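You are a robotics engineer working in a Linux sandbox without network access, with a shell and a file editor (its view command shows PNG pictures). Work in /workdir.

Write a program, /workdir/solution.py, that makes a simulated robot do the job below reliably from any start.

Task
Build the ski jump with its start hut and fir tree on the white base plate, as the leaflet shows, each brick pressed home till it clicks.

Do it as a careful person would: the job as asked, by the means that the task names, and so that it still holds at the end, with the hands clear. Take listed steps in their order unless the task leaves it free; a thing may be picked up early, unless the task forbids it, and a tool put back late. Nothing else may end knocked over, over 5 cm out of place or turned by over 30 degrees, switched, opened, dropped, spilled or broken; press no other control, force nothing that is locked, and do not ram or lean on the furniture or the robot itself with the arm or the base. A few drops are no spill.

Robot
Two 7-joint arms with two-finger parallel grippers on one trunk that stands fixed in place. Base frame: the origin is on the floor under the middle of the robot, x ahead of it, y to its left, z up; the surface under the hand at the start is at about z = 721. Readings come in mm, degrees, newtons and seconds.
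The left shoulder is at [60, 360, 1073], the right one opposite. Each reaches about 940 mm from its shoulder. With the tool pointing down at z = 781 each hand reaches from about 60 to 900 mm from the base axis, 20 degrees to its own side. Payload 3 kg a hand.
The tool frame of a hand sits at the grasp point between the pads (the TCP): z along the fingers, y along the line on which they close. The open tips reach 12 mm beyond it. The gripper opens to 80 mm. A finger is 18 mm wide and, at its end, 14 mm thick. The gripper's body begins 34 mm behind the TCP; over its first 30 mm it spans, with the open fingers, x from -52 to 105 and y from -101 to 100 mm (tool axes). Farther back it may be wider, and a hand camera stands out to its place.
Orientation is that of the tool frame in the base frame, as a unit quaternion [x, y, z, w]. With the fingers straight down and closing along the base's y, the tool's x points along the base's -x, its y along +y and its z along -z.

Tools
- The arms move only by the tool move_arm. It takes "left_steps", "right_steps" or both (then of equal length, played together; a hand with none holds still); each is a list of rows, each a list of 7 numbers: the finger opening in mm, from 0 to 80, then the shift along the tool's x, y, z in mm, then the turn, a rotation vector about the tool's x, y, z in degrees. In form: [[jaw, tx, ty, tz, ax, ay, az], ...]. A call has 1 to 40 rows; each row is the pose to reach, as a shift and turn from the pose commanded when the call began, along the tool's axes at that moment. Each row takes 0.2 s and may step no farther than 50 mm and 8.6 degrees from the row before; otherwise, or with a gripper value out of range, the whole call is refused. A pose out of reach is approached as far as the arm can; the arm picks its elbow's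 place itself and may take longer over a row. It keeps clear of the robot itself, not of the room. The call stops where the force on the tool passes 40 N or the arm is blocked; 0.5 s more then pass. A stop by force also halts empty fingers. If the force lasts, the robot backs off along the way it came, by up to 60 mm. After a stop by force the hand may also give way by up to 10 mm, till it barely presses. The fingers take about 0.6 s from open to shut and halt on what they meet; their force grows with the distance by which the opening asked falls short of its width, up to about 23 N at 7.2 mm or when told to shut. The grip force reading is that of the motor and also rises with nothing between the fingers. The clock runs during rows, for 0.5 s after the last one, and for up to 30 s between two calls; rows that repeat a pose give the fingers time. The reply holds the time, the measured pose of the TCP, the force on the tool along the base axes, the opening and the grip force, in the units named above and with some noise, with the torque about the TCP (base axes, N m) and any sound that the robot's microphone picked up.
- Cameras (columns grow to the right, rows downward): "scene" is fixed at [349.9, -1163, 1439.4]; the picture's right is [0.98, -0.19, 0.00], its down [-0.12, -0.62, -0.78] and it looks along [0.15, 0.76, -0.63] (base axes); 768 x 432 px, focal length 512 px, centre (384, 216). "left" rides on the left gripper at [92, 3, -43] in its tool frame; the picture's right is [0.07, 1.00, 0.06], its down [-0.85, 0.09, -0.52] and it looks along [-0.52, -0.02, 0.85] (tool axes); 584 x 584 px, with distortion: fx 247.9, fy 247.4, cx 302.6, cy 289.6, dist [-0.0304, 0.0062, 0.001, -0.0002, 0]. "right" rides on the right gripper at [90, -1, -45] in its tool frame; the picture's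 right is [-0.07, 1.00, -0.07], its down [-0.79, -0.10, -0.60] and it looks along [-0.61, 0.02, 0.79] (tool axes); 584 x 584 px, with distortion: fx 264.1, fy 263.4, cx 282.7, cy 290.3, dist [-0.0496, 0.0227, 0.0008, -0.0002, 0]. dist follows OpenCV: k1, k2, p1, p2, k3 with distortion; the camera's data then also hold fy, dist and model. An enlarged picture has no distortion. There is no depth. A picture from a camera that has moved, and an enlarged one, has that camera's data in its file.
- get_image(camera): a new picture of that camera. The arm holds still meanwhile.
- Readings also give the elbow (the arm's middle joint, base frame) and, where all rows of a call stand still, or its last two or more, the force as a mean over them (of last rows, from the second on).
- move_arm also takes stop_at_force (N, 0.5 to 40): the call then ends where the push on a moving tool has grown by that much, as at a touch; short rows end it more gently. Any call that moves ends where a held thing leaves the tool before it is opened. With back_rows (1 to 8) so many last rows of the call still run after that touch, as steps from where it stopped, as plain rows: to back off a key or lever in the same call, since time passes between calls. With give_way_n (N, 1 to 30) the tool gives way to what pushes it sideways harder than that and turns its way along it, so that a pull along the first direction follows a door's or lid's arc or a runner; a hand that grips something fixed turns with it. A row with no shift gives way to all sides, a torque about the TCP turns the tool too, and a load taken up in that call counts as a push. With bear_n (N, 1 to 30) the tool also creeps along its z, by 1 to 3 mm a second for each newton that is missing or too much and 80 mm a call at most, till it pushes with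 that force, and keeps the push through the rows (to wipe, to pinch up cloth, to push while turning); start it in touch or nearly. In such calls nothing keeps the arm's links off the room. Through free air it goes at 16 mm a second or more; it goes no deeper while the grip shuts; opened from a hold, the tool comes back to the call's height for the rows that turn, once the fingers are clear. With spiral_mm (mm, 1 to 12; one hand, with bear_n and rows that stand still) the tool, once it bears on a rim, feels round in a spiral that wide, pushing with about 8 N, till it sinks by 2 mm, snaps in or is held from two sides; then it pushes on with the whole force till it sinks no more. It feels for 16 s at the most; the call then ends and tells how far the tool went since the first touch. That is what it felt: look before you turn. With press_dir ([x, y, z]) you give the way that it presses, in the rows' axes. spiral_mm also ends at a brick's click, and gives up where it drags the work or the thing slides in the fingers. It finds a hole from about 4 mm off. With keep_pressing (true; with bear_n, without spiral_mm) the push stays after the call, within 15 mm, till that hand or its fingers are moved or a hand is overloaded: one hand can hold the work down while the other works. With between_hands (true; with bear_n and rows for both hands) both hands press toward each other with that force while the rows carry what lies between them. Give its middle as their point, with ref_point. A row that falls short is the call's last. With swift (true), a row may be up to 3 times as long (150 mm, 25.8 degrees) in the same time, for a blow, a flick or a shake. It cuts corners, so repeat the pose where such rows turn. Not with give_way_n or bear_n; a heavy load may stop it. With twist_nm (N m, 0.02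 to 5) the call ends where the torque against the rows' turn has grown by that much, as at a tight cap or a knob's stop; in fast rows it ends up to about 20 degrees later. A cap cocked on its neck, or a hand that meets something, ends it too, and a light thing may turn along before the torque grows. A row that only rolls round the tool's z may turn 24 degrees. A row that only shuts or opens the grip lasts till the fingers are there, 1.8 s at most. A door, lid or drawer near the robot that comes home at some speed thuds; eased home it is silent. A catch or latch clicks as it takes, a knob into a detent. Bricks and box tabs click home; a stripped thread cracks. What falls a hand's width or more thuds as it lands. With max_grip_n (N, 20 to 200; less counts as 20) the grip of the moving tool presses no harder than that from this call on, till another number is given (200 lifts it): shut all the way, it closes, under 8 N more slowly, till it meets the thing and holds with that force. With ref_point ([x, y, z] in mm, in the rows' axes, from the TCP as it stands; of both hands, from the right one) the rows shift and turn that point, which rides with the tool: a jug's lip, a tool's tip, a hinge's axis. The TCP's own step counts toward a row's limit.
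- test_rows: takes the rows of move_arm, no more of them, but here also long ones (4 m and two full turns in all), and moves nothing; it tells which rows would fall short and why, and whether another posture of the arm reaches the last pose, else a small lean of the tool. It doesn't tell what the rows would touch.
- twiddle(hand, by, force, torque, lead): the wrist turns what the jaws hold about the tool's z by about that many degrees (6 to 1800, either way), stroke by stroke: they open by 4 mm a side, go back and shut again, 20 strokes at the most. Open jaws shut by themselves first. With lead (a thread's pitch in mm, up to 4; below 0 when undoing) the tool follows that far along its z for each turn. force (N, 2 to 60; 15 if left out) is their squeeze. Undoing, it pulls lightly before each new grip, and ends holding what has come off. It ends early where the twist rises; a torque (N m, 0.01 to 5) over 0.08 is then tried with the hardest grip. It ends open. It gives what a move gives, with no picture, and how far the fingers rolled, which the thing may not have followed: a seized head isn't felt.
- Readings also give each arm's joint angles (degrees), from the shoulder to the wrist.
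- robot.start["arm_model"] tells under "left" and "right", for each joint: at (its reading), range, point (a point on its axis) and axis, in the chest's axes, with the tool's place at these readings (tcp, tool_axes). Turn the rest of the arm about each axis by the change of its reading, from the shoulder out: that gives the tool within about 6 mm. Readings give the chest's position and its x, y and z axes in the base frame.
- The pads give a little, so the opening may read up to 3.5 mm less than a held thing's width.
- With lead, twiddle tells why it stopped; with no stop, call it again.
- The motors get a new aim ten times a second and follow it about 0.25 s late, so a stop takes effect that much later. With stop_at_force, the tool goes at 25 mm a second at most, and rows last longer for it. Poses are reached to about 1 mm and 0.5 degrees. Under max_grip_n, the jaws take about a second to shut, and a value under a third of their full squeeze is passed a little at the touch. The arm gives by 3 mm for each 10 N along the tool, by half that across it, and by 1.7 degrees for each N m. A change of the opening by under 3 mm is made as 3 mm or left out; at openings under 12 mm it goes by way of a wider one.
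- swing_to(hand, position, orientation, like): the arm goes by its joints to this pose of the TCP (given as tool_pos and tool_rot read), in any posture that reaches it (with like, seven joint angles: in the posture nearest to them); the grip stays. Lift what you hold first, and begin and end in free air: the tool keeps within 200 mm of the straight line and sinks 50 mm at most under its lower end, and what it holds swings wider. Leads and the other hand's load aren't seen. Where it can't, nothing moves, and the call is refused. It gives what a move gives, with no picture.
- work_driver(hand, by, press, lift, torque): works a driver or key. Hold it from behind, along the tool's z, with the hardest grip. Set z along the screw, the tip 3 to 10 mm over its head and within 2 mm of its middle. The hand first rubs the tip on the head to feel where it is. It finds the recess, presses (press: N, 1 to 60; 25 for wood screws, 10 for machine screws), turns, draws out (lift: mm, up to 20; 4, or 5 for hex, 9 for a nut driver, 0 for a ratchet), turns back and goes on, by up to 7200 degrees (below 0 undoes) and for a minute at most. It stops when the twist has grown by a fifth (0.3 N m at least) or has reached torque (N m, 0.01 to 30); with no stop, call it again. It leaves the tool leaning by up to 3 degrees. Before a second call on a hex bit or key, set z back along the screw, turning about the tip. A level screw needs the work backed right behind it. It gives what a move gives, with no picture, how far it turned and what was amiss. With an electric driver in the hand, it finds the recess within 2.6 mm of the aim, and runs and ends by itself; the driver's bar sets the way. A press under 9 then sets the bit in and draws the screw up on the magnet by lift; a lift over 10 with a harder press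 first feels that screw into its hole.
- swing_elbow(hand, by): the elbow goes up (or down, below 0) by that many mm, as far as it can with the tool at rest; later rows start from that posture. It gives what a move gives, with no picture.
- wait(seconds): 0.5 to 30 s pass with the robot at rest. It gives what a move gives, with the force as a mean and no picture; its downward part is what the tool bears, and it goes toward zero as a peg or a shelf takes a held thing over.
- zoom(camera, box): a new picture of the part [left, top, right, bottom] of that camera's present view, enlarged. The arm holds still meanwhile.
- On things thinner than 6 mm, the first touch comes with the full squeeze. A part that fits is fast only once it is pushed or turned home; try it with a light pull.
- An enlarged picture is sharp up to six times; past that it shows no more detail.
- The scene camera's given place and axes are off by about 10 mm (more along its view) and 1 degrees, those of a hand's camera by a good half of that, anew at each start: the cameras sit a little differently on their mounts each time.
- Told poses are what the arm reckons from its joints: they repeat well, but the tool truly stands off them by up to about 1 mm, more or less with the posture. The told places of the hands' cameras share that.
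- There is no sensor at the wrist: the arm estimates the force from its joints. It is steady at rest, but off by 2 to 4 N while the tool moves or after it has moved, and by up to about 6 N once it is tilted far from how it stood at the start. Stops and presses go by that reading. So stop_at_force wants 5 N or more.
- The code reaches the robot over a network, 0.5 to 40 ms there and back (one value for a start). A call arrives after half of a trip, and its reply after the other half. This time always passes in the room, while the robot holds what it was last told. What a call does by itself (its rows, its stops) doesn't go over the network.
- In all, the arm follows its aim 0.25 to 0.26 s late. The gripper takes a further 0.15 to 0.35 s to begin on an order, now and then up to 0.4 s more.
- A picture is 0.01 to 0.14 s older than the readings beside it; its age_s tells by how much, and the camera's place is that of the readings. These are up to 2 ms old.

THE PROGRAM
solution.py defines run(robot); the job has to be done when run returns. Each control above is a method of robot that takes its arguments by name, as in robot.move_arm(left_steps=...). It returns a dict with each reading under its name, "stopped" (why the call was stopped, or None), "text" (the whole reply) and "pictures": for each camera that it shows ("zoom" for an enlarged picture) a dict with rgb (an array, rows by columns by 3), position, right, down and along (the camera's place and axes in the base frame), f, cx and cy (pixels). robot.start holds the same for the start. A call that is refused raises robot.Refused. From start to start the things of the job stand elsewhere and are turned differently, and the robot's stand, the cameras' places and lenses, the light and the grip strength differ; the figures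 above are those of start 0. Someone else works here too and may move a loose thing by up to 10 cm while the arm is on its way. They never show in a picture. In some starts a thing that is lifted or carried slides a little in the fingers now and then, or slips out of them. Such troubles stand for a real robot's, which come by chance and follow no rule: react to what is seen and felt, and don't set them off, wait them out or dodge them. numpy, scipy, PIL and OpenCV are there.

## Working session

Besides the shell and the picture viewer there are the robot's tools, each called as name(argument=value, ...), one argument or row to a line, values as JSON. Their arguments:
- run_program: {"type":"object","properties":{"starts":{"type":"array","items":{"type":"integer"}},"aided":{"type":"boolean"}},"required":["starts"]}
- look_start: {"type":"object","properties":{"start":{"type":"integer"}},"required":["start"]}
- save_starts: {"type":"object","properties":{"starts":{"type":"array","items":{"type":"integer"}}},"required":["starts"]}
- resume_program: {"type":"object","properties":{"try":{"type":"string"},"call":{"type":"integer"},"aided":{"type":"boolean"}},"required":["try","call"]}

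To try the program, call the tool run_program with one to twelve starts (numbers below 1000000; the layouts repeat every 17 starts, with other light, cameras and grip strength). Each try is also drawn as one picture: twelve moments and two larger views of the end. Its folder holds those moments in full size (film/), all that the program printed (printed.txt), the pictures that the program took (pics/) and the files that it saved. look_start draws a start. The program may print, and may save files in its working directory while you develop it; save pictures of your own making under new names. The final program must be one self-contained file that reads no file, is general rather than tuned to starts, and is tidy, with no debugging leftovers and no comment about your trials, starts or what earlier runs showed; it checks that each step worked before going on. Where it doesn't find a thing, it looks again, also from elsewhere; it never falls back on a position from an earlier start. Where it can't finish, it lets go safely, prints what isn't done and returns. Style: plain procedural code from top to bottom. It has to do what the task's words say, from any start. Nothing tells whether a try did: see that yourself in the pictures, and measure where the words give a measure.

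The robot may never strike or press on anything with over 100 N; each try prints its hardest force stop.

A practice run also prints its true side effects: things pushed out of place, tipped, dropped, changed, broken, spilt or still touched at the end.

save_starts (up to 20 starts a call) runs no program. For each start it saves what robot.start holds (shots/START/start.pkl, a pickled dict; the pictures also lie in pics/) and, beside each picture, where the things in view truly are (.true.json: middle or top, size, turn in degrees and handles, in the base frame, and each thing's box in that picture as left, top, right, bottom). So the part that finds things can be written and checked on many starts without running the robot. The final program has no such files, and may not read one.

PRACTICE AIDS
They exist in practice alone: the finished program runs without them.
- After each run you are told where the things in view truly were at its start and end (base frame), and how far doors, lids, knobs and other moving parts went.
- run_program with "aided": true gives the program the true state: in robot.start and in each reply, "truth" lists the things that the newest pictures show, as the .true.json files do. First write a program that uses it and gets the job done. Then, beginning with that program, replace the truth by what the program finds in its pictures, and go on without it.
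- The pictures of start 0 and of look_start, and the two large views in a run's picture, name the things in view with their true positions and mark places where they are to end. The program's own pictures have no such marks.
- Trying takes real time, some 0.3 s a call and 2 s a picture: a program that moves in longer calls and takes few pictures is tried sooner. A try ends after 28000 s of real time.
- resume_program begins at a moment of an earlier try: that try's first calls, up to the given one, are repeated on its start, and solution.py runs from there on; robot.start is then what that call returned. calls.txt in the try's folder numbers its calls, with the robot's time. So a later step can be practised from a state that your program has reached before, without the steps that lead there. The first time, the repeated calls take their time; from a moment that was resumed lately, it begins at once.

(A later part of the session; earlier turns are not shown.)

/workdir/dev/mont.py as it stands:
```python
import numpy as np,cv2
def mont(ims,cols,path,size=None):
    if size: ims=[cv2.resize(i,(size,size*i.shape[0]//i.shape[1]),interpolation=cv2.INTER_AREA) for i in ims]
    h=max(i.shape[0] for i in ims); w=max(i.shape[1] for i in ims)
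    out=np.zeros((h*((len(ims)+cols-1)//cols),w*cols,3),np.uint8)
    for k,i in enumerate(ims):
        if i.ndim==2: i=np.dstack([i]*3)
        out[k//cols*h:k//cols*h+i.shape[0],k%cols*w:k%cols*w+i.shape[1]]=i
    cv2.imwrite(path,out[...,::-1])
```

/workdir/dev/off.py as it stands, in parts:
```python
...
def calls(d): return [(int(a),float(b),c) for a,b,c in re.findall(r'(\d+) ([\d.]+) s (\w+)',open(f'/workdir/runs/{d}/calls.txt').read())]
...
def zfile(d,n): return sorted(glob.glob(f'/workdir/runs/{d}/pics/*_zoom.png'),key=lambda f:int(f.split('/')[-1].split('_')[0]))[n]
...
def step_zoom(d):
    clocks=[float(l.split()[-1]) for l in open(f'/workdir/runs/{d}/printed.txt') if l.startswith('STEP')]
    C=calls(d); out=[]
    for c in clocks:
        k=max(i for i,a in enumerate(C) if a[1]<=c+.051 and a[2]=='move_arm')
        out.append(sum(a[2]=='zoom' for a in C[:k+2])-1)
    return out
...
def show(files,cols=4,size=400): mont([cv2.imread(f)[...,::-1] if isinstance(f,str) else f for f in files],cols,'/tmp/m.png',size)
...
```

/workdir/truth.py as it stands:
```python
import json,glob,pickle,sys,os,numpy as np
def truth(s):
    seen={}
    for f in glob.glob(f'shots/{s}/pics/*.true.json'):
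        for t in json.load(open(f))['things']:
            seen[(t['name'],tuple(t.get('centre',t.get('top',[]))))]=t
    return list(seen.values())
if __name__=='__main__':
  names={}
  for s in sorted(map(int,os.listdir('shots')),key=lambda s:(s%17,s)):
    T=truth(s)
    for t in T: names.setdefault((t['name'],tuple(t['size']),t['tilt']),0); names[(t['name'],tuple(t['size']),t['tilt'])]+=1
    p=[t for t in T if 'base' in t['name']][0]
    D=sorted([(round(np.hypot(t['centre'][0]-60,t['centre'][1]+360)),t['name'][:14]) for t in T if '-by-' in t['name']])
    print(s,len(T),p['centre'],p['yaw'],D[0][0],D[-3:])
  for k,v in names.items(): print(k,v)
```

run_program(
  starts=[7,10,11,12,13,14],
)

```text
start 7: the program ran to its end; ended at 721 s after 540 calls; force stops 1, the hardest at 40 N; side effects: none; picture: runs/022_start7/film.png
truly, at the start (base frame, mm): white base plate middle [678.0, -286.0, 724.0], turned 116.0 degrees; grey two-by-four brick middle [477.0, -12.0, 730.0], turned -1.0 degrees; grey two-by-two brick middle [698.0, -611.0, 730.0], turned 160.0 degrees; blue two-by-three sloped brick middle [661.0, -556.0, 730.0], turned -164.0 degrees; red two-by-four brick middle [373.0, -111.0, 730.0], turned -41.0 degrees; blue two-by-three sloped brick middle [661.0, -468.0, 730.0], turned 149.0 degrees; grey two-by-two brick middle [824.0, -607.0, 730.0], turned 126.0 degrees; blue two-by-three sloped brick middle [520.0, -211.0, 730.0], turned -69.0 degrees; blue one-by-two building tile middle [406.0, -253.0, 722.0], turned -82.0 degrees; orange two-by-two sloped brick middle [457.0, -187.0, 730.0], turned 120.0 degrees; yellow three-by-four building plate middle [906.0, -447.0, 724.0], turned 7.0 degrees; red one-by-two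 window frame middle [568.0, -453.0, 740.0], turned -87.0 degrees; red one-by-two window frame middle [507.0, -153.0, 740.0], turned 155.0 degrees; black two-by-four building plate middle [319.0, -164.0, 724.0], turned -36.0 degrees; brown two-by-two brick middle [502.0, -364.0, 730.0], turned 0.0 degrees; red two-by-two sloped brick middle [463.0, -277.0, 730.0], turned 111.0 degrees
truly, at the end (base frame, mm): white base plate middle [678.0, -278.0, 724.0], turned 115.0 degrees; grey two-by-four brick middle [622.0, -234.0, 736.0], turned 115.0 degrees; grey two-by-two brick middle [642.0, -277.0, 736.0], turned -155.0 degrees; blue two-by-three sloped brick middle [646.0, -285.0, 756.0], turned -65.0 degrees; red two-by-four brick middle [622.0, -234.0, 756.0], turned 115.0 degrees; blue two-by-three sloped brick middle [632.0, -255.0, 775.0], turned -65.0 degrees; grey two-by-two brick middle [615.0, -219.0, 775.0], turned -65.0 degrees; blue two-by-three sloped brick middle [659.0, -314.0, 737.0], turned -65.0 degrees; blue one-by-two building tile middle [673.0, -343.0, 728.0], turned -155.0 degrees; orange two-by-two sloped brick middle [683.0, -364.0, 737.0], turned 115.0 degrees; yellow three-by-four building plate middle [619.0, -226.0, 788.0], turned -155.0 degrees; red one-by-two window frame middle [637.0, -209.0, 810.0], turned -65.0 degrees; red one-by-two window frame middle [594.0, -229.0, 810.0], turned 115.0 degrees; black two-by-four building plate middle [616.0, -219.0, 833.0], turned -155.0 degrees; brown two-by-two brick middle [727.0, -308.0, 736.0], turned 25.0 degrees; red two-by-two sloped brick middle [630.0, -212.0, 845.0], turned 25.0 degrees

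start 10: the program ran to its end; ended at 743 s after 661 calls; force stops 0; side effects: none; picture: runs/022_start10/film.png
truly, at the start (base frame, mm): white base plate middle [677.0, -219.0, 723.0], turned 136.0 degrees; grey two-by-four brick middle [379.0, 11.0, 729.0], turned 158.0 degrees; grey two-by-two brick middle [461.0, -197.0, 729.0], turned 147.0 degrees; blue two-by-three sloped brick middle [446.0, 96.0, 729.0], turned -171.0 degrees; red two-by-four brick middle [399.0, -153.0, 729.0], turned 124.0 degrees; blue two-by-three sloped brick middle [903.0, -580.0, 729.0], turned 170.0 degrees; grey two-by-two brick middle [545.0, -142.0, 729.0], turned 137.0 degrees; blue two-by-three sloped brick middle [842.0, -528.0, 729.0], turned 158.0 degrees; blue one-by-two building tile middle [401.0, -82.0, 720.0], turned -15.0 degrees; orange two-by-two sloped brick middle [789.0, -463.0, 729.0], turned 171.0 degrees; yellow three-by-four building plate middle [837.0, -284.0, 723.0], turned -56.0 degrees; red one-by-two window frame middle [779.0, -370.0, 739.0], turned -73.0 degrees; red one-by-two window frame middle [532.0, -1.0, 739.0], turned 133.0 degrees; black two-by-four building plate middle [320.0, -69.0, 723.0], turned -30.0 degrees; brown two-by-two brick middle [845.0, -460.0, 729.0], turned -77.0 degrees; red two-by-two sloped brick middle [563.0, -70.0, 729.0], turned 122.0 degrees
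truly, at the end (base frame, mm): white base plate middle [691.0, -217.0, 723.0], turned 137.0 degrees; grey two-by-four brick middle [623.0, -196.0, 735.0], turned -43.0 degrees; grey two-by-two brick middle [611.0, -185.0, 774.0], turned -43.0 degrees; blue two-by-three sloped brick middle [687.0, -257.0, 736.0], turned -43.0 degrees; red two-by-four brick middle [623.0, -196.0, 755.0], turned -43.0 degrees; blue two-by-three sloped brick middle [663.0, -234.0, 755.0], turned -43.0 degrees; grey two-by-two brick middle [658.0, -229.0, 735.0], turned 46.0 degrees; blue two-by-three sloped brick middle [640.0, -212.0, 774.0], turned -44.0 degrees; blue one-by-two building tile middle [710.0, -279.0, 727.0], turned 47.0 degrees; orange two-by-two sloped brick middle [727.0, -295.0, 735.0], turned 137.0 degrees; yellow three-by-four building plate middle [617.0, -190.0, 787.0], turned -134.0 degrees; red one-by-two window frame middle [595.0, -202.0, 809.0], turned -44.0 degrees; red one-by-two window frame middle [628.0, -167.0, 809.0], turned 136.0 degrees; black two-by-four building plate middle [612.0, -184.0, 831.0], turned -134.0 degrees; brown two-by-two brick middle [748.0, -227.0, 735.0], turned 47.0 degrees; red two-by-two sloped brick middle [600.0, -196.0, 845.0], turned -134.0 degrees

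start 11: the program ran to its end; ended at 663 s after 513 calls; force stops 0; side effects: none; picture: runs/022_start11/film.png
truly, at the start (base frame, mm): white base plate middle [622.0, -359.0, 721.0], turned 152.0 degrees; grey two-by-four brick middle [709.0, -624.0, 728.0], turned -47.0 degrees; grey two-by-two brick middle [866.0, -692.0, 728.0], turned 130.0 degrees; blue two-by-three sloped brick middle [483.0, -258.0, 728.0], turned 0.0 degrees; red two-by-four brick middle [383.0, -58.0, 728.0], turned -47.0 degrees; blue two-by-three sloped brick middle [653.0, -530.0, 728.0], turned 126.0 degrees; grey two-by-two brick middle [434.0, -126.0, 728.0], turned 114.0 degrees; blue two-by-three sloped brick middle [776.0, -623.0, 728.0], turned -85.0 degrees; blue one-by-two building tile middle [433.0, -217.0, 719.0], turned -85.0 degrees; orange two-by-two sloped brick middle [572.0, -116.0, 728.0], turned 127.0 degrees; yellow three-by-four building plate middle [814.0, -490.0, 721.0], turned -73.0 degrees; red one-by-two window frame middle [693.0, -505.0, 737.0], turned -62.0 degrees; red one-by-two window frame middle [514.0, -105.0, 737.0], turned 146.0 degrees; black two-by-four building plate middle [339.0, -125.0, 721.0], turned -76.0 degrees; brown two-by-two brick middle [591.0, -192.0, 728.0], turned -27.0 degrees; red two-by-two sloped brick middle [437.0, -19.0, 728.0], turned 167.0 degrees
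truly, at the end (base frame, mm): white base plate middle [631.0, -377.0, 721.0], turned 150.0 degrees; grey two-by-four brick middle [559.0, -374.0, 734.0], turned 150.0 degrees; grey two-by-two brick middle [545.0, -366.0, 773.0], turned 60.0 degrees; blue two-by-three sloped brick middle [608.0, -401.0, 754.0], turned -30.0 degrees; red two-by-four brick middle [559.0, -374.0, 753.0], turned 150.0 degrees; blue two-by-three sloped brick middle [580.0, -385.0, 773.0], turned -30.0 degrees; grey two-by-two brick middle [601.0, -397.0, 734.0], turned -30.0 degrees; blue two-by-three sloped brick middle [636.0, -417.0, 734.0], turned -30.0 degrees; blue one-by-two building tile middle [663.0, -433.0, 726.0], turned 61.0 degrees; orange two-by-two sloped brick middle [684.0, -445.0, 734.0], turned 150.0 degrees; yellow three-by-four building plate middle [552.0, -370.0, 785.0], turned -120.0 degrees; red one-by-two window frame middle [557.0, -345.0, 808.0], turned -30.0 degrees; red one-by-two window frame middle [533.0, -387.0, 808.0], turned 150.0 degrees; black two-by-four building plate middle [545.0, -366.0, 830.0], turned -120.0 degrees; brown two-by-two brick middle [688.0, -373.0, 734.0], turned -30.0 degrees; red two-by-two sloped brick middle [553.0, -352.0, 843.0], turned 60.0 degrees

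start 12: the program ran to its end; ended at 2857 s after 1666 calls; force stops 0; side effects: none; picture: runs/022_start12/film.png
truly, at the start (base frame, mm): white base plate middle [655.0, -306.0, 720.0], turned 157.0 degrees; grey two-by-four brick middle [518.0, -33.0, 727.0], turned 138.0 degrees; grey two-by-two brick middle [529.0, -158.0, 727.0], turned 158.0 degrees; blue two-by-three sloped brick middle [419.0, -206.0, 727.0], turned -19.0 degrees; red two-by-four brick middle [721.0, -527.0, 727.0], turned 132.0 degrees; blue two-by-three sloped brick middle [804.0, -627.0, 727.0], turned -53.0 degrees; grey two-by-two brick middle [607.0, -85.0, 727.0], turned 141.0 degrees; blue two-by-three sloped brick middle [887.0, -544.0, 727.0], turned 110.0 degrees; blue one-by-two building tile middle [388.0, -88.0, 718.0], turned -24.0 degrees; orange two-by-two sloped brick middle [662.0, -461.0, 727.0], turned 115.0 degrees; yellow three-by-four building plate middle [903.0, -449.0, 720.0], turned -56.0 degrees; red one-by-two window frame middle [739.0, -426.0, 736.0], turned -96.0 degrees; red one-by-two window frame middle [454.0, -28.0, 736.0], turned 136.0 degrees; black two-by-four building plate middle [332.0, -55.0, 720.0], turned -70.0 degrees; brown two-by-two brick middle [433.0, -147.0, 727.0], turned -71.0 degrees; red two-by-two sloped brick middle [503.0, -207.0, 727.0], turned 105.0 degrees
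truly, at the end (base frame, mm): white base plate middle [664.0, -293.0, 720.0], turned 157.0 degrees; grey two-by-four brick middle [593.0, -298.0, 733.0], turned -23.0 degrees; grey two-by-two brick middle [637.0, -316.0, 733.0], turned 67.0 degrees; blue two-by-three sloped brick middle [674.0, -332.0, 733.0], turned -23.0 degrees; red two-by-four brick middle [593.0, -297.0, 753.0], turned 157.0 degrees; blue two-by-three sloped brick middle [645.0, -319.0, 753.0], turned -23.0 degrees; grey two-by-two brick middle [578.0, -291.0, 772.0], turned 67.0 degrees; blue two-by-three sloped brick middle [615.0, -307.0, 772.0], turned -23.0 degrees; blue one-by-two building tile middle [704.0, -344.0, 725.0], turned 67.0 degrees; orange two-by-two sloped brick middle [726.0, -353.0, 733.0], turned 157.0 degrees; yellow three-by-four building plate middle [586.0, -294.0, 785.0], turned -113.0 degrees; red one-by-two window frame middle [570.0, -311.0, 809.0], turned -23.0 degrees; red one-by-two window frame middle [589.0, -267.0, 806.0], turned 157.0 degrees; black two-by-four building plate middle [424.0, -235.0, 720.0], turned 177.0 degrees; brown two-by-two brick middle [721.0, -282.0, 733.0], turned -23.0 degrees; red two-by-two sloped brick middle [579.0, -288.0, 828.0], turned 67.0 degrees

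start 13: the program ran to its end; ended at 623 s after 494 calls; force stops 1, the hardest at 40 N; side effects: none; picture: runs/022_start13/film.png
truly, at the start (base frame, mm): white base plate middle [609.0, -373.0, 720.0], turned 117.0 degrees; grey two-by-four brick middle [522.0, -64.0, 726.0], turned -51.0 degrees; grey two-by-two brick middle [446.0, -162.0, 726.0], turned 118.0 degrees; blue two-by-three sloped brick middle [325.0, -111.0, 726.0], turned -87.0 degrees; red two-by-four brick middle [447.0, -256.0, 726.0], turned -72.0 degrees; blue two-by-three sloped brick middle [553.0, -605.0, 726.0], turned 97.0 degrees; grey two-by-two brick middle [482.0, -346.0, 726.0], turned 138.0 degrees; blue two-by-three sloped brick middle [544.0, -210.0, 726.0], turned 110.0 degrees; blue one-by-two building tile middle [391.0, -371.0, 718.0], turned -90.0 degrees; orange two-by-two sloped brick middle [770.0, -532.0, 726.0], turned 113.0 degrees; yellow three-by-four building plate middle [718.0, -577.0, 720.0], turned -53.0 degrees; red one-by-two window frame middle [553.0, -533.0, 736.0], turned -86.0 degrees; red one-by-two window frame middle [402.0, -261.0, 736.0], turned 113.0 degrees; black two-by-four building plate middle [282.0, -178.0, 720.0], turned -63.0 degrees; brown two-by-two brick middle [854.0, -735.0, 726.0], turned -75.0 degrees; red two-by-two sloped brick middle [661.0, -627.0, 726.0], turned 124.0 degrees
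truly, at the end (base frame, mm): white base plate middle [615.0, -379.0, 720.0], turned 116.0 degrees; grey two-by-four brick middle [558.0, -336.0, 733.0], turned 116.0 degrees; grey two-by-two brick middle [551.0, -321.0, 771.0], turned -64.0 degrees; blue two-by-three sloped brick middle [597.0, -415.0, 733.0], turned -64.0 degrees; red two-by-four brick middle [558.0, -336.0, 752.0], turned -64.0 degrees; blue two-by-three sloped brick middle [583.0, -386.0, 752.0], turned -64.0 degrees; grey two-by-two brick middle [580.0, -379.0, 733.0], turned 26.0 degrees; blue two-by-three sloped brick middle [569.0, -357.0, 771.0], turned -64.0 degrees; blue one-by-two building tile middle [612.0, -443.0, 724.0], turned 26.0 degrees; orange two-by-two sloped brick middle [622.0, -465.0, 733.0], turned 116.0 degrees; yellow three-by-four building plate middle [555.0, -329.0, 784.0], turned 27.0 degrees; red one-by-two window frame middle [573.0, -311.0, 806.0], turned -64.0 degrees; red one-by-two window frame middle [530.0, -332.0, 806.0], turned 117.0 degrees; black two-by-four building plate middle [551.0, -322.0, 829.0], turned -153.0 degrees; brown two-by-two brick middle [665.0, -408.0, 733.0], turned -64.0 degrees; red two-by-two sloped brick middle [565.0, -314.0, 842.0], turned 26.0 degrees

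start 14: the program ran to its end; ended at 635 s after 500 calls; force stops 1, the hardest at 40 N; side effects: none; picture: runs/022_start14/film.png
truly, at the start (base frame, mm): white base plate middle [599.0, -369.0, 728.0], turned 121.0 degrees; grey two-by-four brick middle [839.0, -716.0, 735.0], turned 153.0 degrees; grey two-by-two brick middle [492.0, -161.0, 735.0], turned 125.0 degrees; blue two-by-three sloped brick middle [449.0, -207.0, 735.0], turned 147.0 degrees; red two-by-four brick middle [454.0, -15.0, 735.0], turned -54.0 degrees; blue two-by-three sloped brick middle [393.0, -276.0, 735.0], turned 135.0 degrees; grey two-by-two brick middle [797.0, -626.0, 735.0], turned 108.0 degrees; blue two-by-three sloped brick middle [646.0, -575.0, 735.0], turned -62.0 degrees; blue one-by-two building tile middle [364.0, -158.0, 726.0], turned -108.0 degrees; orange two-by-two sloped brick middle [453.0, -301.0, 735.0], turned 122.0 degrees; yellow three-by-four building plate middle [296.0, -136.0, 728.0], turned -43.0 degrees; red one-by-two window frame middle [605.0, -521.0, 744.0], turned -36.0 degrees; red one-by-two window frame middle [433.0, -74.0, 744.0], turned 107.0 degrees; black two-by-four building plate middle [812.0, -459.0, 728.0], turned -52.0 degrees; brown two-by-two brick middle [676.0, -633.0, 735.0], turned -62.0 degrees; red two-by-two sloped brick middle [764.0, -534.0, 735.0], turned 145.0 degrees
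truly, at the end (base frame, mm): white base plate middle [596.0, -385.0, 728.0], turned 120.0 degrees; grey two-by-four brick middle [536.0, -346.0, 741.0], turned 120.0 degrees; grey two-by-two brick middle [560.0, -388.0, 741.0], turned -150.0 degrees; blue two-by-three sloped brick middle [564.0, -395.0, 760.0], turned -60.0 degrees; red two-by-four brick middle [536.0, -346.0, 760.0], turned 120.0 degrees; blue two-by-three sloped brick middle [548.0, -367.0, 780.0], turned -60.0 degrees; blue two-by-three sloped brick middle [580.0, -422.0, 741.0], turned -60.0 degrees; blue one-by-two building tile middle [596.0, -450.0, 733.0], turned -150.0 degrees; orange two-by-two sloped brick middle [608.0, -471.0, 741.0], turned 120.0 degrees; yellow three-by-four building plate middle [532.0, -339.0, 792.0], turned -150.0 degrees; red one-by-two window frame middle [549.0, -320.0, 815.0], turned -60.0 degrees; red one-by-two window frame middle [507.0, -344.0, 815.0], turned -60.0 degrees; black two-by-four building plate middle [528.0, -332.0, 837.0], turned -150.0 degrees; red two-by-two sloped brick middle [542.0, -324.0, 850.0], turned 30.0 degrees; red two-by-two sloped brick middle [514.0, -340.0, 850.0], turned -150.0 degrees; green four-by-four building plate middle [648.0, -411.0, 754.0], turned -60.0 degrees
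```

```bash
cd /workdir; dev/ev 022 | cut -c1-420
```

```text
== 022_start10
-1  missing [] 19 63.5
5 2x3 slope 208 put 1.0|no put down {'T': array([[-0.77, -0.5 , 0.39, 478.58],|put 1.0|put 1.0
6 tile 284 seated 2
10 window 411 fallen 532 -2 736 u1 0.83 47
11 window 455 fallen 779 -371 735 u1 0.77 41|dabs 2
12 2x2 brick 500 gone round brick [808.96 -415.25]|fallen 845 -460 726 u1 0.74 61|dabs 2
13 2x4 plate 548 fallen 320 -70 720 u1 0.67 87|dabs 2
14 2x2 slope 604 dabs 2
15 2x2 slope 630 dabs 2
16 4x4 plate 658 fallen 929 -377 720 u1 0.54 74|refound [0.54 0.01 0 0 0 -0.33] 0.59|srch|new 4x4 plate [927 -377 29] 0.61 118 0.6 []|new round brick [808 -415 77] 0.72 118 0.71 []|fallen 809 -415 726 u1 0.72 47|put 1.0|Not built in: green 4x4 plate, green 2x2 brick, green round 
== 022_start11
-1  missing [] 19 95.7
6 tile 277 seated 2
9 2x2 slope 391 dabs 2
10 window 416 dabs 3
11 window 443 dabs 2
16 4x4 plate 563 put 1.0|dabs 2
17 2x2 brick 612 dabs 2
18 round brick 637 The ski jump, the start hut and the fir tree are built.
== 022_start12
-1  missing [] 19 70.6
0 2x4 brick 70 dabs 2
6 tile 227 put 1.0|dabs 2
7 2x3 slope 280 put 1.0|gone 2x3 slope [638.86 -141.01]|new 2x3 slope [641 -136 -149] 0.75 -136 0.89 []|dabs 3
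8 3x4 plate 335 put 1.0|gone 3x4 plate [649.18 -150.84]|new 3x4 plate [652 -146 60] 0.77 40 0.88 []|dabs 2
9 2x2 slope 386 dabs 2
10 window 411 dabs 2
12 2x2 brick 460 gone 2x2 brick [433.1 -147.87]|new 2x2 brick [381 -156 21] 0.72 23 0.82 []|dabs 2
13 2x4 plate 489 fallen 331 -55 718 u1 0.74 109
14 2x2 slope 535 STOP 562.5 touch r6|STOP 567.2 touch r8|STOP 572.0 touch r8|put 1.0|gone 2x2 slope [625.41 -132.74]|new 2x2 slope [630 -133 89] 0.77 6 0.9 []|STOP 627.6 touch r8|STOP 632.0 touch r7|put 1.0|put 1.0|put 1.0|put 1.0|put 1.0|STOP 1095.3 touch r7|put 1.0|put 1.0|put 1.0|put 1.0|refound [0.11 -0.1 0 0 0 -0.04] 0.56|srch|fallen 584 -276 819 u0 0 0|hint 613 -337 743 u-0.26 0.44 3|hint 634 -223 737 u-0.29 0.
== 022_start13
-1  missing [] 19 52.2
6 tile 210 seated 2
12 2x2 brick 404 put 1.0|gone 2x2 brick [722.56 -552.34]|new 2x2 brick [726 -557 66] 0.79 17 0.69 []
13 2x4 plate 453 dabs 2
14 2x2 slope 480 dabs 2
16 4x4 plate 531 new 4x4 plate [792 -641 42] 0.87 134 0.61 ['4x4 plate']|fallen 781 -630 727 u0 0 0|STOP 574.9 limit r1
18 round brick 598 The ski jump, the start hut and the fir tree are built.
== 022_start14
-1  missing [] 19 60.2
0 2x4 brick 60 put 1.0|dabs 3
6 tile 249 seated 2
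7 2x3 slope 282 dabs 2
16 4x4 plate 539 put 1.0|STOP 583.4 limit r1|dabs 2
18 round brick 606 The ski jump, the start hut and the fir tree are built.
== 022_start7
-1  missing [] 19 108.6
0 2x4 brick 108 dabs 4
6 tile 307 dabs 2|seated 2
13 2x4 plate 526 dabs 2
16 4x4 plate 626 STOP 647.9 limit r1
18 round brick 673 put 1.0|The ski jump, the start hut and the fir tree are built.
```

```bash
cd /workdir && dev/lg 022_start10 | grep 'seen' | awk '{printf "%s/%s/%s ", $(NF-2),$(NF-1),$NF}'; echo; dev/lg 022_start10 | awk '/STEP.*4x4/,0' | grep -v '^ at' | cut -c1-150;  dev/lg 022_start12 | awk '/STEP.*window.*0.5/,/STOP 572/' | grep -v '^ at\|unload\| down' | cut -c1-130
```

```text
0.74/120/47 0.7/64/33 0.73/116/40 0.63/40/-59 0.77/77/35 0.64/36/-44 0.72/56/-49 0.68/49/-59 0.88/44/20 0.7/53/-55 0.79/67/-49 0.76/160/55 0.79/56/5 0.57/30/5 0.65/41/15 0.57/29/7 0.62/37/13 0.59/41/7 0.62/46/5 0.61/72/6 0.6/68/2 0.62/33/-8 0.75/61/-34 0.56/83/12 0.54/23/0 0.65/37/0 
STEP ('green', '4x4 plate', 9, 6, 3, 0) 658.1
 take 4x4 plate [927.97 -376.99 717.19 0 0 29.25] twist -14 cost 2.9 jaw 77 up [-0.45 0 -0.89]
 seen [0.01 -0.32 -0.57 0 0 -0.08] 0.56 83 12
 fallen [929 -377 720] [0 0.01 1 ] 0.54 74
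 refound [0.54 0.01 0 0 0 -0.33] 0.59
search [911.24 -377.24 717.19]
 new 4x4 plate [927 -377 29] 0.61 118 0.6 []
 new round brick [808 -415 77] 0.72 118 0.71 []
 take round brick [808.5 -415.17 717.19 0 0 76.9 ] twist 36 cost -0.28 jaw 46 up [0 0 -1]
 seen [-0.16 -0.05 -0.48 0 0 0.01] 0.54 23 0
 fallen [809 -415 726] [-0 0.01 1 ] 0.72 47
 take round brick [808.88 -415.39 716.46 -0.41 0.07 76.85] twist -54 cost -0.27 jaw 46 up [-0 -0.01 -1 ]
 seen [0.41 -0.36 -0.13 0.2 0.09 0 ] 0.65 37 0
 down [0.58 0.04 -0.23 -0.03 -0.24 0.06] [-1.2 0.2 1.6]
 shut 31.6 38.4 [-1.3 0.3 1.5]
 put down [791.87 -417.24 717.19 0 0 90 ] up 1.0 [0 0 -1]
 unload [0.8 1 -0.3]
Not built in: green 4x4 plate, green 2x2 brick, green round brick
STEP ('red', 'window', 1, 0.5, 10, 0) 437.4
 take window [738.05 -425.92 715.58 0 0 83.27] twist -46 cost 1.43 jaw 46 up [0 0 -1]
 seen [-0.11 -0.31 -0.25 0 0 0.65] 0.74 57 24
 shut 31.7 38.9 [1.5 0.5 0.3]
 model [-0.06 -0.11 -0.27 0.02 0.05 -0.01] 0.64 0.38 1530
 in hand [-0.06 0.52 -0.36 -1.01 0.03 0.1 ] 0.83 1
 slack 13.3 side -90 twist 18 [12.6, 16.4, -7.1, 136.5, 5.1, 27.2, -66.4]
 steer [0.43 1.73 5.99 -0.07 -0.13 -0.01] [1.1 0.7 0.5]
 dab [0.63 0.33 3.59 0.47 0.09 -0.1 ] [-1.6 1 7.4] aim [-0.22 -0.86]
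 press -1.0 [0.53 0.53 1.09 0.41 -0.23 -0.11] [1 -1.7 3.1]
 heard click
 press -2.8 [0.73 0.33 -0.11 0.44 -0.07 -0.11] [-2.6 0.1 6.8]
 model [0.65 1.98 -0.08 0.16 0.04 -0.41] 0.63 0.35 1531
 seated [-0.09 0.6 -0.27 1.07 -0.04 0.42] 0.85
STEP ('brown', '2x2 brick', 9, 6, 0, 0) 460.3
 take 2x2 brick [433.1 -147.87 715.58 0 0 18.84] twist 34 cost 1.52 jaw 46 up [0 0 -1]
 gone 2x2 brick [433.1 -147.87]
 new 2x2 brick [381 -156 21] 0.72 23 0.82 []
 seen [0.01 0 -0 0 0 -0.01] 0.03 -78 -80
 take 2x2 brick [381.43 -155.77 715.58 0 0 21.23] twist 34 cost 1.52 jaw 46 up [0 0 -1]
 seen [-0.63 0.73 -0.22 0 0 0.07] 0.72 68 18
 shut 30.8 38.7 [0.3 -0.3 -0.4]
 model [-0.35 -0.09 0.03 0.07 -0.07 0.06] 0.73 0.46 732
 in hand [-0.25 -0.09 -0.42 -0.38 -0.25 -0.11] 0.83 1
 slack 5.1 side 0 twist 106 [-0.4, 44.6, 7.5, 99.9, -8.1, 35.7, -145.7]
 steer [0.6 1.48 6.25 0.06 -0.22 -0.17] [-0.1 0.2 0.5]
 dab [0.9 1.68 4.05 -0.05 -0.2 -0.17] [-1.1 0.4 4.4] aim [-0.3 -0.74]
 in hand [0.03 -0.08 -0.03 -0.18 -0.56 0.12] 0.8 1
 dab [0.5 0.08 3.15 0.44 -0.06 0.3 ] [-1.2 0 3.1] aim [-0.75 -1.58]
 press -1.0 [0.52 0.24 2.91 0.06 -0.51 0.42] [-1.9 -0.1 4.8]
 press -2.8 [0.42 0.14 2.71 0.04 -0.62 0.42] [-1.6 0.2 8 ]
 press -4.6 [0.12 0.14 2.41 0.04 -0.62 0.42] [-2.7 0 10.2]
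 heard click
 press -6.4 [0.22 0.24 0.01 -0.07 -0.6 0.31] [-0.4 -0.7 8.7]
 model [0.79 0.64 0.24 -0.05 -0.05 0.06] 0.38 0.31 984
 model [0.77 2.4 0.31 0.04 -0.03 0.12] 0.69 0.47 970
 seated [-0.51 -0.11 -0.55 0.2 -0.53 0.11] 0.77
STEP ('black', '2x4 plate', 1, 2, 16, 90) 489.2
 take 2x4 plate [331.16 -55.78 715.58 0 0 109.16] twist 16 cost 1.36 jaw 46 up [0 0 -1]
 seen [0.53 -0.65 -0.51 0 0 0.18] 0.56 50 9
 fallen [331 -55 718] [0.01 0.01 1 ] 0.74 109
 take 2x4 plate [331.37 -55.25 714.89 -0.59 0.15 -70.32] twist 16 cost 1.35 jaw 46 up [0 0.01 -1 ]
 seen [-0.36 0.07 -0.13 -0.15 -0.12 -0.09] 0.62 67 17
 shut 30.8 38.7 [1.1 -0.1 -0.2]
 model [-0.12 -0.21 0.11 -0.03 0.18 0.13] 0.66 0.35 1465
 in hand [0.39 0 0.42 -0.2 0.1 0.13] 0.78 1
 slack 36.1 side -90 twist 15 [-39.9, 21.8, 45.9, 132.5, -27.0, 35.0, -41.0]
 steer [0.38 1.83 6.19 0.2 -0.33 0.11] [0.9 0.1 0.8]
 heard click
 dab [0.98 0.93 3.69 0.17 -0.07 0.11] [0.9 0.9 3.8] aim [-0.19 -0.92]
 model [0.17 0.02 -0.11 0.05 0.21 -0.04] 0.66 0.32 1328
 seated [-2.5 -0.08 3.41 -0.49 1.06 0.44] 0.42
STEP ('red', '2x2 slope', 1, 3, 17, 90) 535.9
 take 2x2 slope [436.67 49.48 715.58 0 0 5.16] twist -87 cost 1.63 jaw 46 up [0 0 -1]
 seen [0.51 0.9 -0.26 0 0 0.41] 0.74 54 2
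 shut 30.8 39.0 [0.7 -0.1 0.6]
 model [-0.14 -0.18 -0.16 -0.25 0.2 0.06] 0.6 0.33 1563
 in hand [0.93 0 -0.42 -0.11 0.38 0.07] 0.84 1
 slack 27.1 side -90 twist 14 [-39.6, 21.8, 47.3, 131.0, -26.7, 36.9, -40.2]
 steer [0.82 0.47 7.52 0.08 -0.3 0.29] [-0.8 1.5 6.5]
 dab [1.12 0.67 7.42 0.08 -0.3 0.29] [-3.1 3 19.8] aim [-0.41 -0.24]
 in hand [-0.01 -0.06 -0.02 -0.17 0.07 -0.28] 0.84 1
 dab [1.12 0.57 7.42 0.21 -0.07 -0.22] [-1.9 1.4 19.1] aim [-0.97 -0.57]
 in hand [-0.01 0.02 0.07 0.11 -0.13 0.14] 0.84 1
 dab [-0.08 -0.63 7.32 0.02 -0.2 -0.12] [-4.2 1.1 19.5] aim [-1.53 -0.86]
 in hand [0.03 -0 -0.08 -0.11 0.14 -0.12] 0.85 1
 model [0.57 0.22 -0.6 -0.38 0.03 -0.17] 0.6 0.32 1590
 in hand [-0.04 -0 0.08 0.12 -0.14 0.13] 0.85 1
 slack 47.6 side -90 twist 14 [-39.9, 21.6, 47.3, 131.4, -25.6, 36.1, -41.5]
 STOP 562.5 stopped in row 6 (right hand): the force on the tool changed by as much as was asked; the commanded pose now lies on t
 steer [1.21 -0.23 8.47 0.33 -0.09 -0.08] [0.1 0.3 0.5]
 model [0.05 0.16 -0.03 -0.42 0.04 0.06] 0.61 0.33 1580
 in hand [0.01 0.07 0.03 0.18 0.1 0.05] 0.84 1
 slack 47.7 side -90 twist 14 [-40.4, 22.1, 48.0, 130.9, -27.1, 37.2, -39.8]
 STOP 567.2 stopped in row 8 (right hand): the force on the tool changed by as much as was asked; the commanded pose now lies on t
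 steer [1.17 0 8.3 0.34 0.09 -0.09] [0.4 0.6 0.5]
 model [-0.26 -0.14 0.21 -0.47 0.08 0.01] 0.61 0.33 1578
 in hand [-0.03 -0.06 0.01 -0.07 0 -0.18] 0.85 1
 slack 7.1 side -90 twist 14 [-39.9, 22.0, 47.6, 130.8, -26.8, 37.1, -40.0]
 STOP 572.0 stopped in row 8 (right hand): the force on the tool changed by as much as was asked; the commanded pose now lies on t
```

View /workdir/runs/022_start7/film.png

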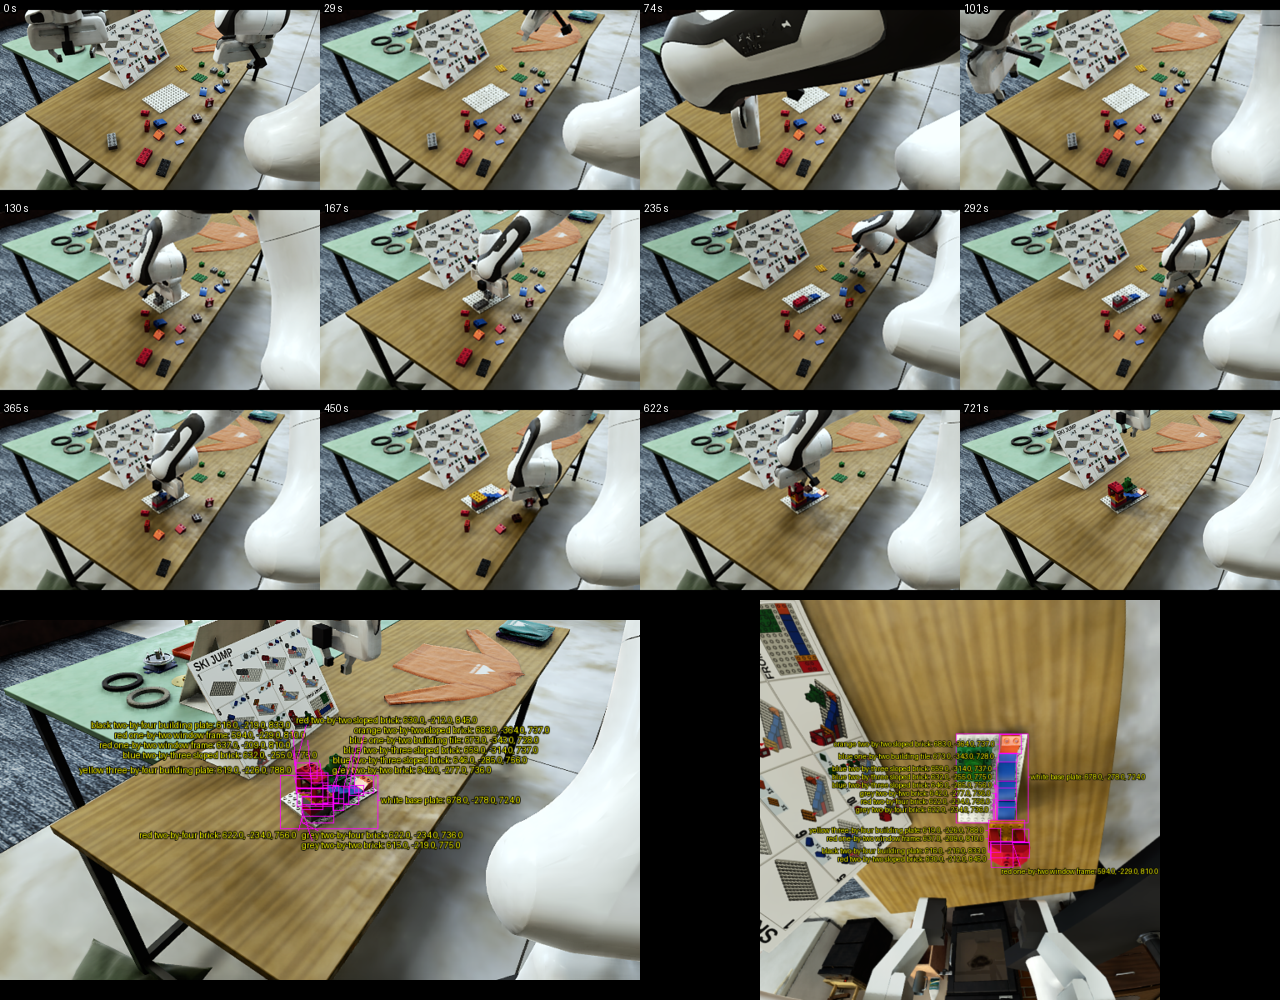

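```bash
cd /workdir && cat > dev/ck <<'E'
#!/usr/bin/env python
import re,sys,glob
for d in sorted(sum([glob.glob(f'/workdir/runs/{a}*') for a in sys.argv[1:]],[])):
    t=open(d+'/printed.txt').read(); out=[]
    for k,s in enumerate(t.split('\nSTEP ')[1:]):
        L=s.split('\n'); o=[]
        for i,l in enumerate(L):
            if 'heard' in l:
                n=next((m for m in L[i+1:i+3] if re.match(r' *(dab|press|steer)',m)),None)
                o.append(('' if 'click' in l else l.split()[1])+(f"{float(re.findall(r'\[([^]]*)',n)[0].split()[2]):.1f}" if n else L[i+1].split()[0]))
        se=[l for l in L if 'seated' in l]
        out.append(f"{k}:"+','.join(o[:4])+(f"({float(re.findall(r'\[([^]]*)',se[-1])[0].split()[2]):.1f} {se[-1].split()[-1][1:]})" if se else ''))
    print(d.split('/')[-1],' '.join(out))
E
chmod +x dev/ck; dev/ck 022 019_start4 2>&1 | tail -8
```

```text
019_start4 0:-0.2(-0.1 .87) 1:-0.2(-0.3 .81) 2:0.1(-0.0 .79) 3:-0.1(-0.0 .86) 4:-0.1(0.2 .89) 5:-0.4(-0.8 .73) 6:-1.2(-0.2 .96) 7:-0.2(0.1 .83) 8:0.1(0.1 .89) 9:-0.7(0.0 .86) 10:0.6(0.3 .89) 11:-0.2(-0.1 .87) 12:-0.2(-0.1 .83) 13:0.1(0.1 .77) 14:-0.2(-0.2 .87) 15:thudat,0.1(0.1 .81) 16:-0.2(0.4 .84) 17:-0.3(0.2 .82) 18:-0.4(-0.2 .82)
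022_start10 0:-0.4(-0.7 .71) 1:-0.7(-0.3 .59) 2:-0.6(-0.4 .79) 3:0.0(-1.1 .79) 4:-0.1(-0.2 .78) 5:-0.1(-1.1 .69) 6:1.1(-0.9 .94) 7:-0.4(-1.7 .69) 8:0.6(1.0 .69) 9:-0.7(-0.1 .78) 10:0.6(-0.3 .79) 11:0.1(-0.5 .76) 12:-0.2(-1.0 .73) 13:0.5(0.6 .69) 14:0.5,popmodel(-0.2 .79) 15:0.8(-0.7 .64) 16:
022_start11 0:-0.4(-0.1 .75) 1:-0.1(0.3 .61) 2:0.3(0.1 .81) 3:-0.2(-0.4 .84) 4:-0.3(-0.2 .83) 5:-0.3(-0.7 .71) 6:1.4(-0.3 .9) 7:-0.4(-1.2 .77) 8:-0.2(-0.3 .81) 9:-0.3(-0.0 .86) 10:-0.5(0.0 .86) 11:-0.2(-0.2 .86) 12:-0.1(-0.5 .78) 13:0.1(-0.5 .77) 14:0.3(0.2 .83) 15:0.2(0.1 .77) 16:0.2(-0.2 .78) 17:0.2(0.3 .75) 18:-0.2(-0.1 .77)
022_start12 0:0.1(-0.5 .72) 1:-0.1(-1.3 .68) 2:0.2(-0.3 .75) 3:-0.1(-0.6 .84) 4:-0.0(-0.1 .86) 5:-0.3(-0.7 .79) 6:0.7(-0.1 .89) 7:-0.2(-0.8 .77) 8:-0.0(-0.1 .78) 9:0.3(-0.0 .83) 10:-0.1,popmodel(-0.5 .83) 11:-0.1(-0.3 .85) 12:0.0(-0.6 .77) 13:3.7(3.4 .42) 14:pop-3.8,pop-3.9,popunload,model(3.8 .28)
022_start13 0:0.2(0.0 .83) 1:-0.1(-0.2 .8) 2:-0.3(-0.4 .79) 3:-0.2(-0.1 .9) 4:0.2(0.3 .83) 5:-0.3(-0.1 .74) 6:0.2(-0.1 .98) 7:-0.2(0.2 .72) 8:-0.1(0.2 .88) 9:-0.4(0.2 .89) 10:0.0(0.2 .87) 11:-0.5(-0.4 .85) 12:-0.5(-0.3 .79) 13:-0.5(0.1 .75) 14:-0.2(0.0 .85) 15:-0.5(0.1 .79) 16:-1.6(-0.2 .84) 17:-0.1(0.3 .82) 18:-0.4(0.3 .79)
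022_start14 0:-0.4(-0.2 .84) 1:0.1(-0.1 .69) 2:-0.1(-0.2 .85) 3:0.1(-0.2 .86) 4:-0.3(0.1 .85) 5:-0.1(-0.3 .82) 6:0.6(-0.2 .98) 7:-0.4(0.1 .82) 8:-0.2(-0.3 .88) 9:-0.0(0.3 .92) 10:0.1(-0.1 .86) 11:-0.1(-0.3 .86) 12:-0.2(-0.2 .78) 13:-0.1(-0.3 .76) 14:-0.2(-0.2 .87) 15:0.2(0.2 .77) 16:-1.6(-0.2 .83) 17:0.1(0.4 .84) 18:0.0(-0.3 .81)
022_start7 0:0.3(0.0 .84) 1:0.2(0.1 .73) 2:0.1(0.0 .83) 3:0.4(-0.1 .88) 4:-0.1(-0.0 .85) 5:0.1(-0.1 .8) 6:1.4(-0.1 .98) 7:0.1(-0.1 .82) 8:0.3(0.3 .87) 9:-0.3(0.2 .89) 10:0.4(0.0 .89) 11:0.1(-0.1 .87) 12:-0.2(-0.2 .79) 13:-0.1(-0.2 .73) 14:-0.1(-0.1 .84) 15:-0.0(0.0 .81) 16:-0.7(-0.3 .79) 17:-0.1(0.1 .83) 18:-0.6(-0.1 .83)
```

```bash
cd /workdir && dev/lg 022_start10 | grep -B6 -A2 'heard pop' | cut -c1-120; dev/lg 022_start12 | grep -m1 -B9 -A2 'heard pop' | cut -c1-120; grep -l 'heard pop' runs/*/printed.txt; for r in 7 10 11 12 13 14; do dev/lg 022_start$r | grep -A2 'heard click' | grep unload | head -19| tr -d '[]' | awk '{printf "%s ",$4}'; echo; done
```

```text
 dab [0.92 0.47 3.43 0.06 0.01 -0.12] [-1.9 0.4 6.4] aim [-1.22 -0.12]
 press -0.9 [0.83 0.3 3.39 -0.07 -0.05 -0.25] [0 0.5 7.4]
 press -2.7 [0.93 0.4 1.69 -0.07 -0.05 -0.25] [-1.1 0.6 9.1]
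 heard click
 press -4.5 [0.93 0.4 0.49 -0.07 -0.05 -0.25] [-0.3 -0.2 9.6]
 unload [-1.3 0 -0.2]
 heard pop
 model [0.63 0.24 0.7 0.03 0.12 -0.09] 0.31 0.21 1429
 model [1.25 2.07 -0.09 -0.1 -0.13 -0.27] 0.54 0.27 1415
 slack 14.3 side -90 twist 13 [17.2, 19.1, -7.2, 131.7, 5.0, 29.4, -61.6]
 steer [0.45 1.3 6.51 0.27 -0.18 -0.07] [0.7 1.1 0.1]
 dab [0.65 1.5 3.91 0.23 -0.34 -0.07] [1.4 1.5 5.7] aim [-0.22 -0.65]
 in hand [0.01 -0.02 -0.05 -0.18 -0.1 0.07] 0.8 1
 dab [0.05 0.1 2.61 0.17 0.17 -0.07] [-0.5 1.2 3 ] aim [-0.55 -1.4 ]
 press -1.1 [0.23 0.29 1.26 -0.13 0.08 0.01] [-1.5 -0.6 4.2]
 heard click
 press -2.9 [0.53 0.29 -0.14 -0.13 0.08 0.01] [-1.7 -0.7 3.5]
 unload [0 0.3 -0.1]
 heard pop
 model [0.29 1.26 0.01 0.11 0.07 -0.17] 0.69 0.41 1392
 seated [-0.22 0.75 -0.53 0.67 0.21 0.47] 0.83
runs/022_start10/printed.txt
runs/022_start12/printed.txt
-2 0.5 0.7 1 0.6 -1.4 -0.2 0.6 0.1 1.8 2.3 -0.6 0.9 -0.3 0 0.7 1.4 
-0.3 0.7 -0.3 1 1.5 3.2 3.2 2 3.5 3.1 1 2.2 0.1 -0.2 4.3 
1.5 0.1 1.5 1.6 1 0.8 -0.2 4 1.2 0.5 -1 0.4 0.4 0.5 2.4 0 0.3 -0.4 
1.2 -0.9 1.6 0.1 0.4 -0.4 1.6 0.5 3.4 0.2 -0.1 0.5 -0.4 -0.6 
1.8 2.5 1.6 3.3 1.7 1.5 -0.6 1.6 -0.2 1 1.1 -0.3 1.3 -0.5 -0.3 2.2 1.4 
1.6 0.5 -0.4 1.3 0.9 1.3 0.2 1 -0.8 1.3 -1.3 -0.8 -1.2 -0.1 1.4 1.1 1.3 
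```

```bash
cd /workdir && cat > /tmp/a.py <<'E'
exec(open('/workdir/dev/off.py').read())
for d,ks in (('022_start12',(9,10,11,12)),('022_start10',(10,11,13,14,15))):
  clocks=[float(l.split()[-1]) for l in open(f'/workdir/runs/{d}/printed.txt') if l.startswith('STEP')]
  C=calls(d)
  for k in ks:
    i=max(i for i,a in enumerate(C) if a[1]<=clocks[k+1]+.051)
    print(d,k,C[i][0],[(C[m][2][0],round(C[m][1]-C[m-1][1],1)) for m in range(i-8,i+2)])
d='022_start12'; z=step_zoom(d)
show([zfile(d,z[11]),zfile(d,z[12]),zfile(d,z[14]-2),zfile(d,z[14])],2,700)
E
python /tmp/a.py; head -c 600 runs/022_start12/calls.txt; ls runs/022_start12 | grep -v pkl
```

```text
022_start12 9 307 [('m', 0.7), ('m', 0.8), ('m', 0.7), ('m', 0.7), ('m', 0.8), ('m', 0.7), ('m', 1.3), ('m', 1.0), ('z', 0.0), ('t', 0.5)]
022_start12 10 328 [('m', 1.7), ('z', 0.0), ('m', 1.8), ('m', 0.7), ('m', 0.8), ('m', 0.7), ('m', 1.3), ('m', 1.0), ('z', 0.0), ('t', 0.4)]
022_start12 11 346 [('z', 0.2), ('m', 2.2), ('m', 1.7), ('m', 0.8), ('m', 0.7), ('m', 0.7), ('m', 1.3), ('m', 1.0), ('z', 0.0), ('t', 0.7)]
022_start12 12 372 [('m', 1.7), ('m', 0.8), ('m', 0.7), ('m', 0.7), ('m', 0.8), ('m', 0.7), ('m', 1.6), ('m', 1.0), ('z', 0.0), ('t', 0.6)]
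022_start10 10 347 [('m', 2.6), ('z', 0.0), ('z', 0.2), ('m', 2.2), ('m', 1.7), ('m', 0.7), ('m', 0.8), ('m', 1.1), ('m', 0.9), ('z', 0.1)]
022_start10 11 377 [('m', 2.2), ('m', 1.8), ('z', 0.0), ('m', 1.7), ('m', 0.8), ('m', 0.7), ('m', 1.3), ('m', 1.0), ('z', 0.0), ('t', 0.6)]
022_start10 13 444 [('z', 0.0), ('m', 1.8), ('m', 0.7), ('m', 0.7), ('m', 0.8), ('m', 0.9), ('m', 1.1), ('m', 1.0), ('z', 0.0), ('t', 0.6)]
022_start10 14 465 [('z', 0.1), ('m', 1.7), ('m', 0.8), ('m', 0.7), ('m', 0.7), ('m', 0.8), ('m', 1.3), ('m', 1.0), ('z', 0.0), ('t', 0.6)]
022_start10 15 487 [('m', 1.7), ('m', 0.8), ('m', 0.7), ('m', 0.7), ('m', 0.8), ('m', 0.7), ('m', 1.3), ('m', 1.0), ('z', 0.0), ('t', 0.7)]
1 2.8 s move_arm
2 4.7 s move_arm
3 4.7 s zoom
4 4.8 s zoom
5 7.1 s move_arm
6 7.2 s zoom
7 11.3 s move_arm
8 11.3 s zoom
9 15.2 s move_arm
10 15.2 s zoom
11 17.1 s move_arm
12 17.1 s zoom
13 19.8 s move_arm
14 19.9 s zoom
15 21.9 s move_arm
16 22.0 s zoom
17 25.4 s move_arm
18 25.5 s zoom
19 29.8 s move_arm
20 29.8 s zoom
21 33.0 s move_arm
22 33.1 s zoom
23 36.5 s move_arm
24 36.6 s zoom
25 39.9 s move_arm
26 40.0 s zoom
27 44.7 s move_arm
28 44.8 s zoom
29 48.3 s move_arm
30 48.4 s zoom
31 51.4 s move_arm
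32 51.5 s zoom
33 55.7 s move_arm
34 55.8 s zoom
35 61.4 s move_arm
36 61.4 s zoom
37 calls.txt
film
film.png
pics
printed.txt
solution.py
```

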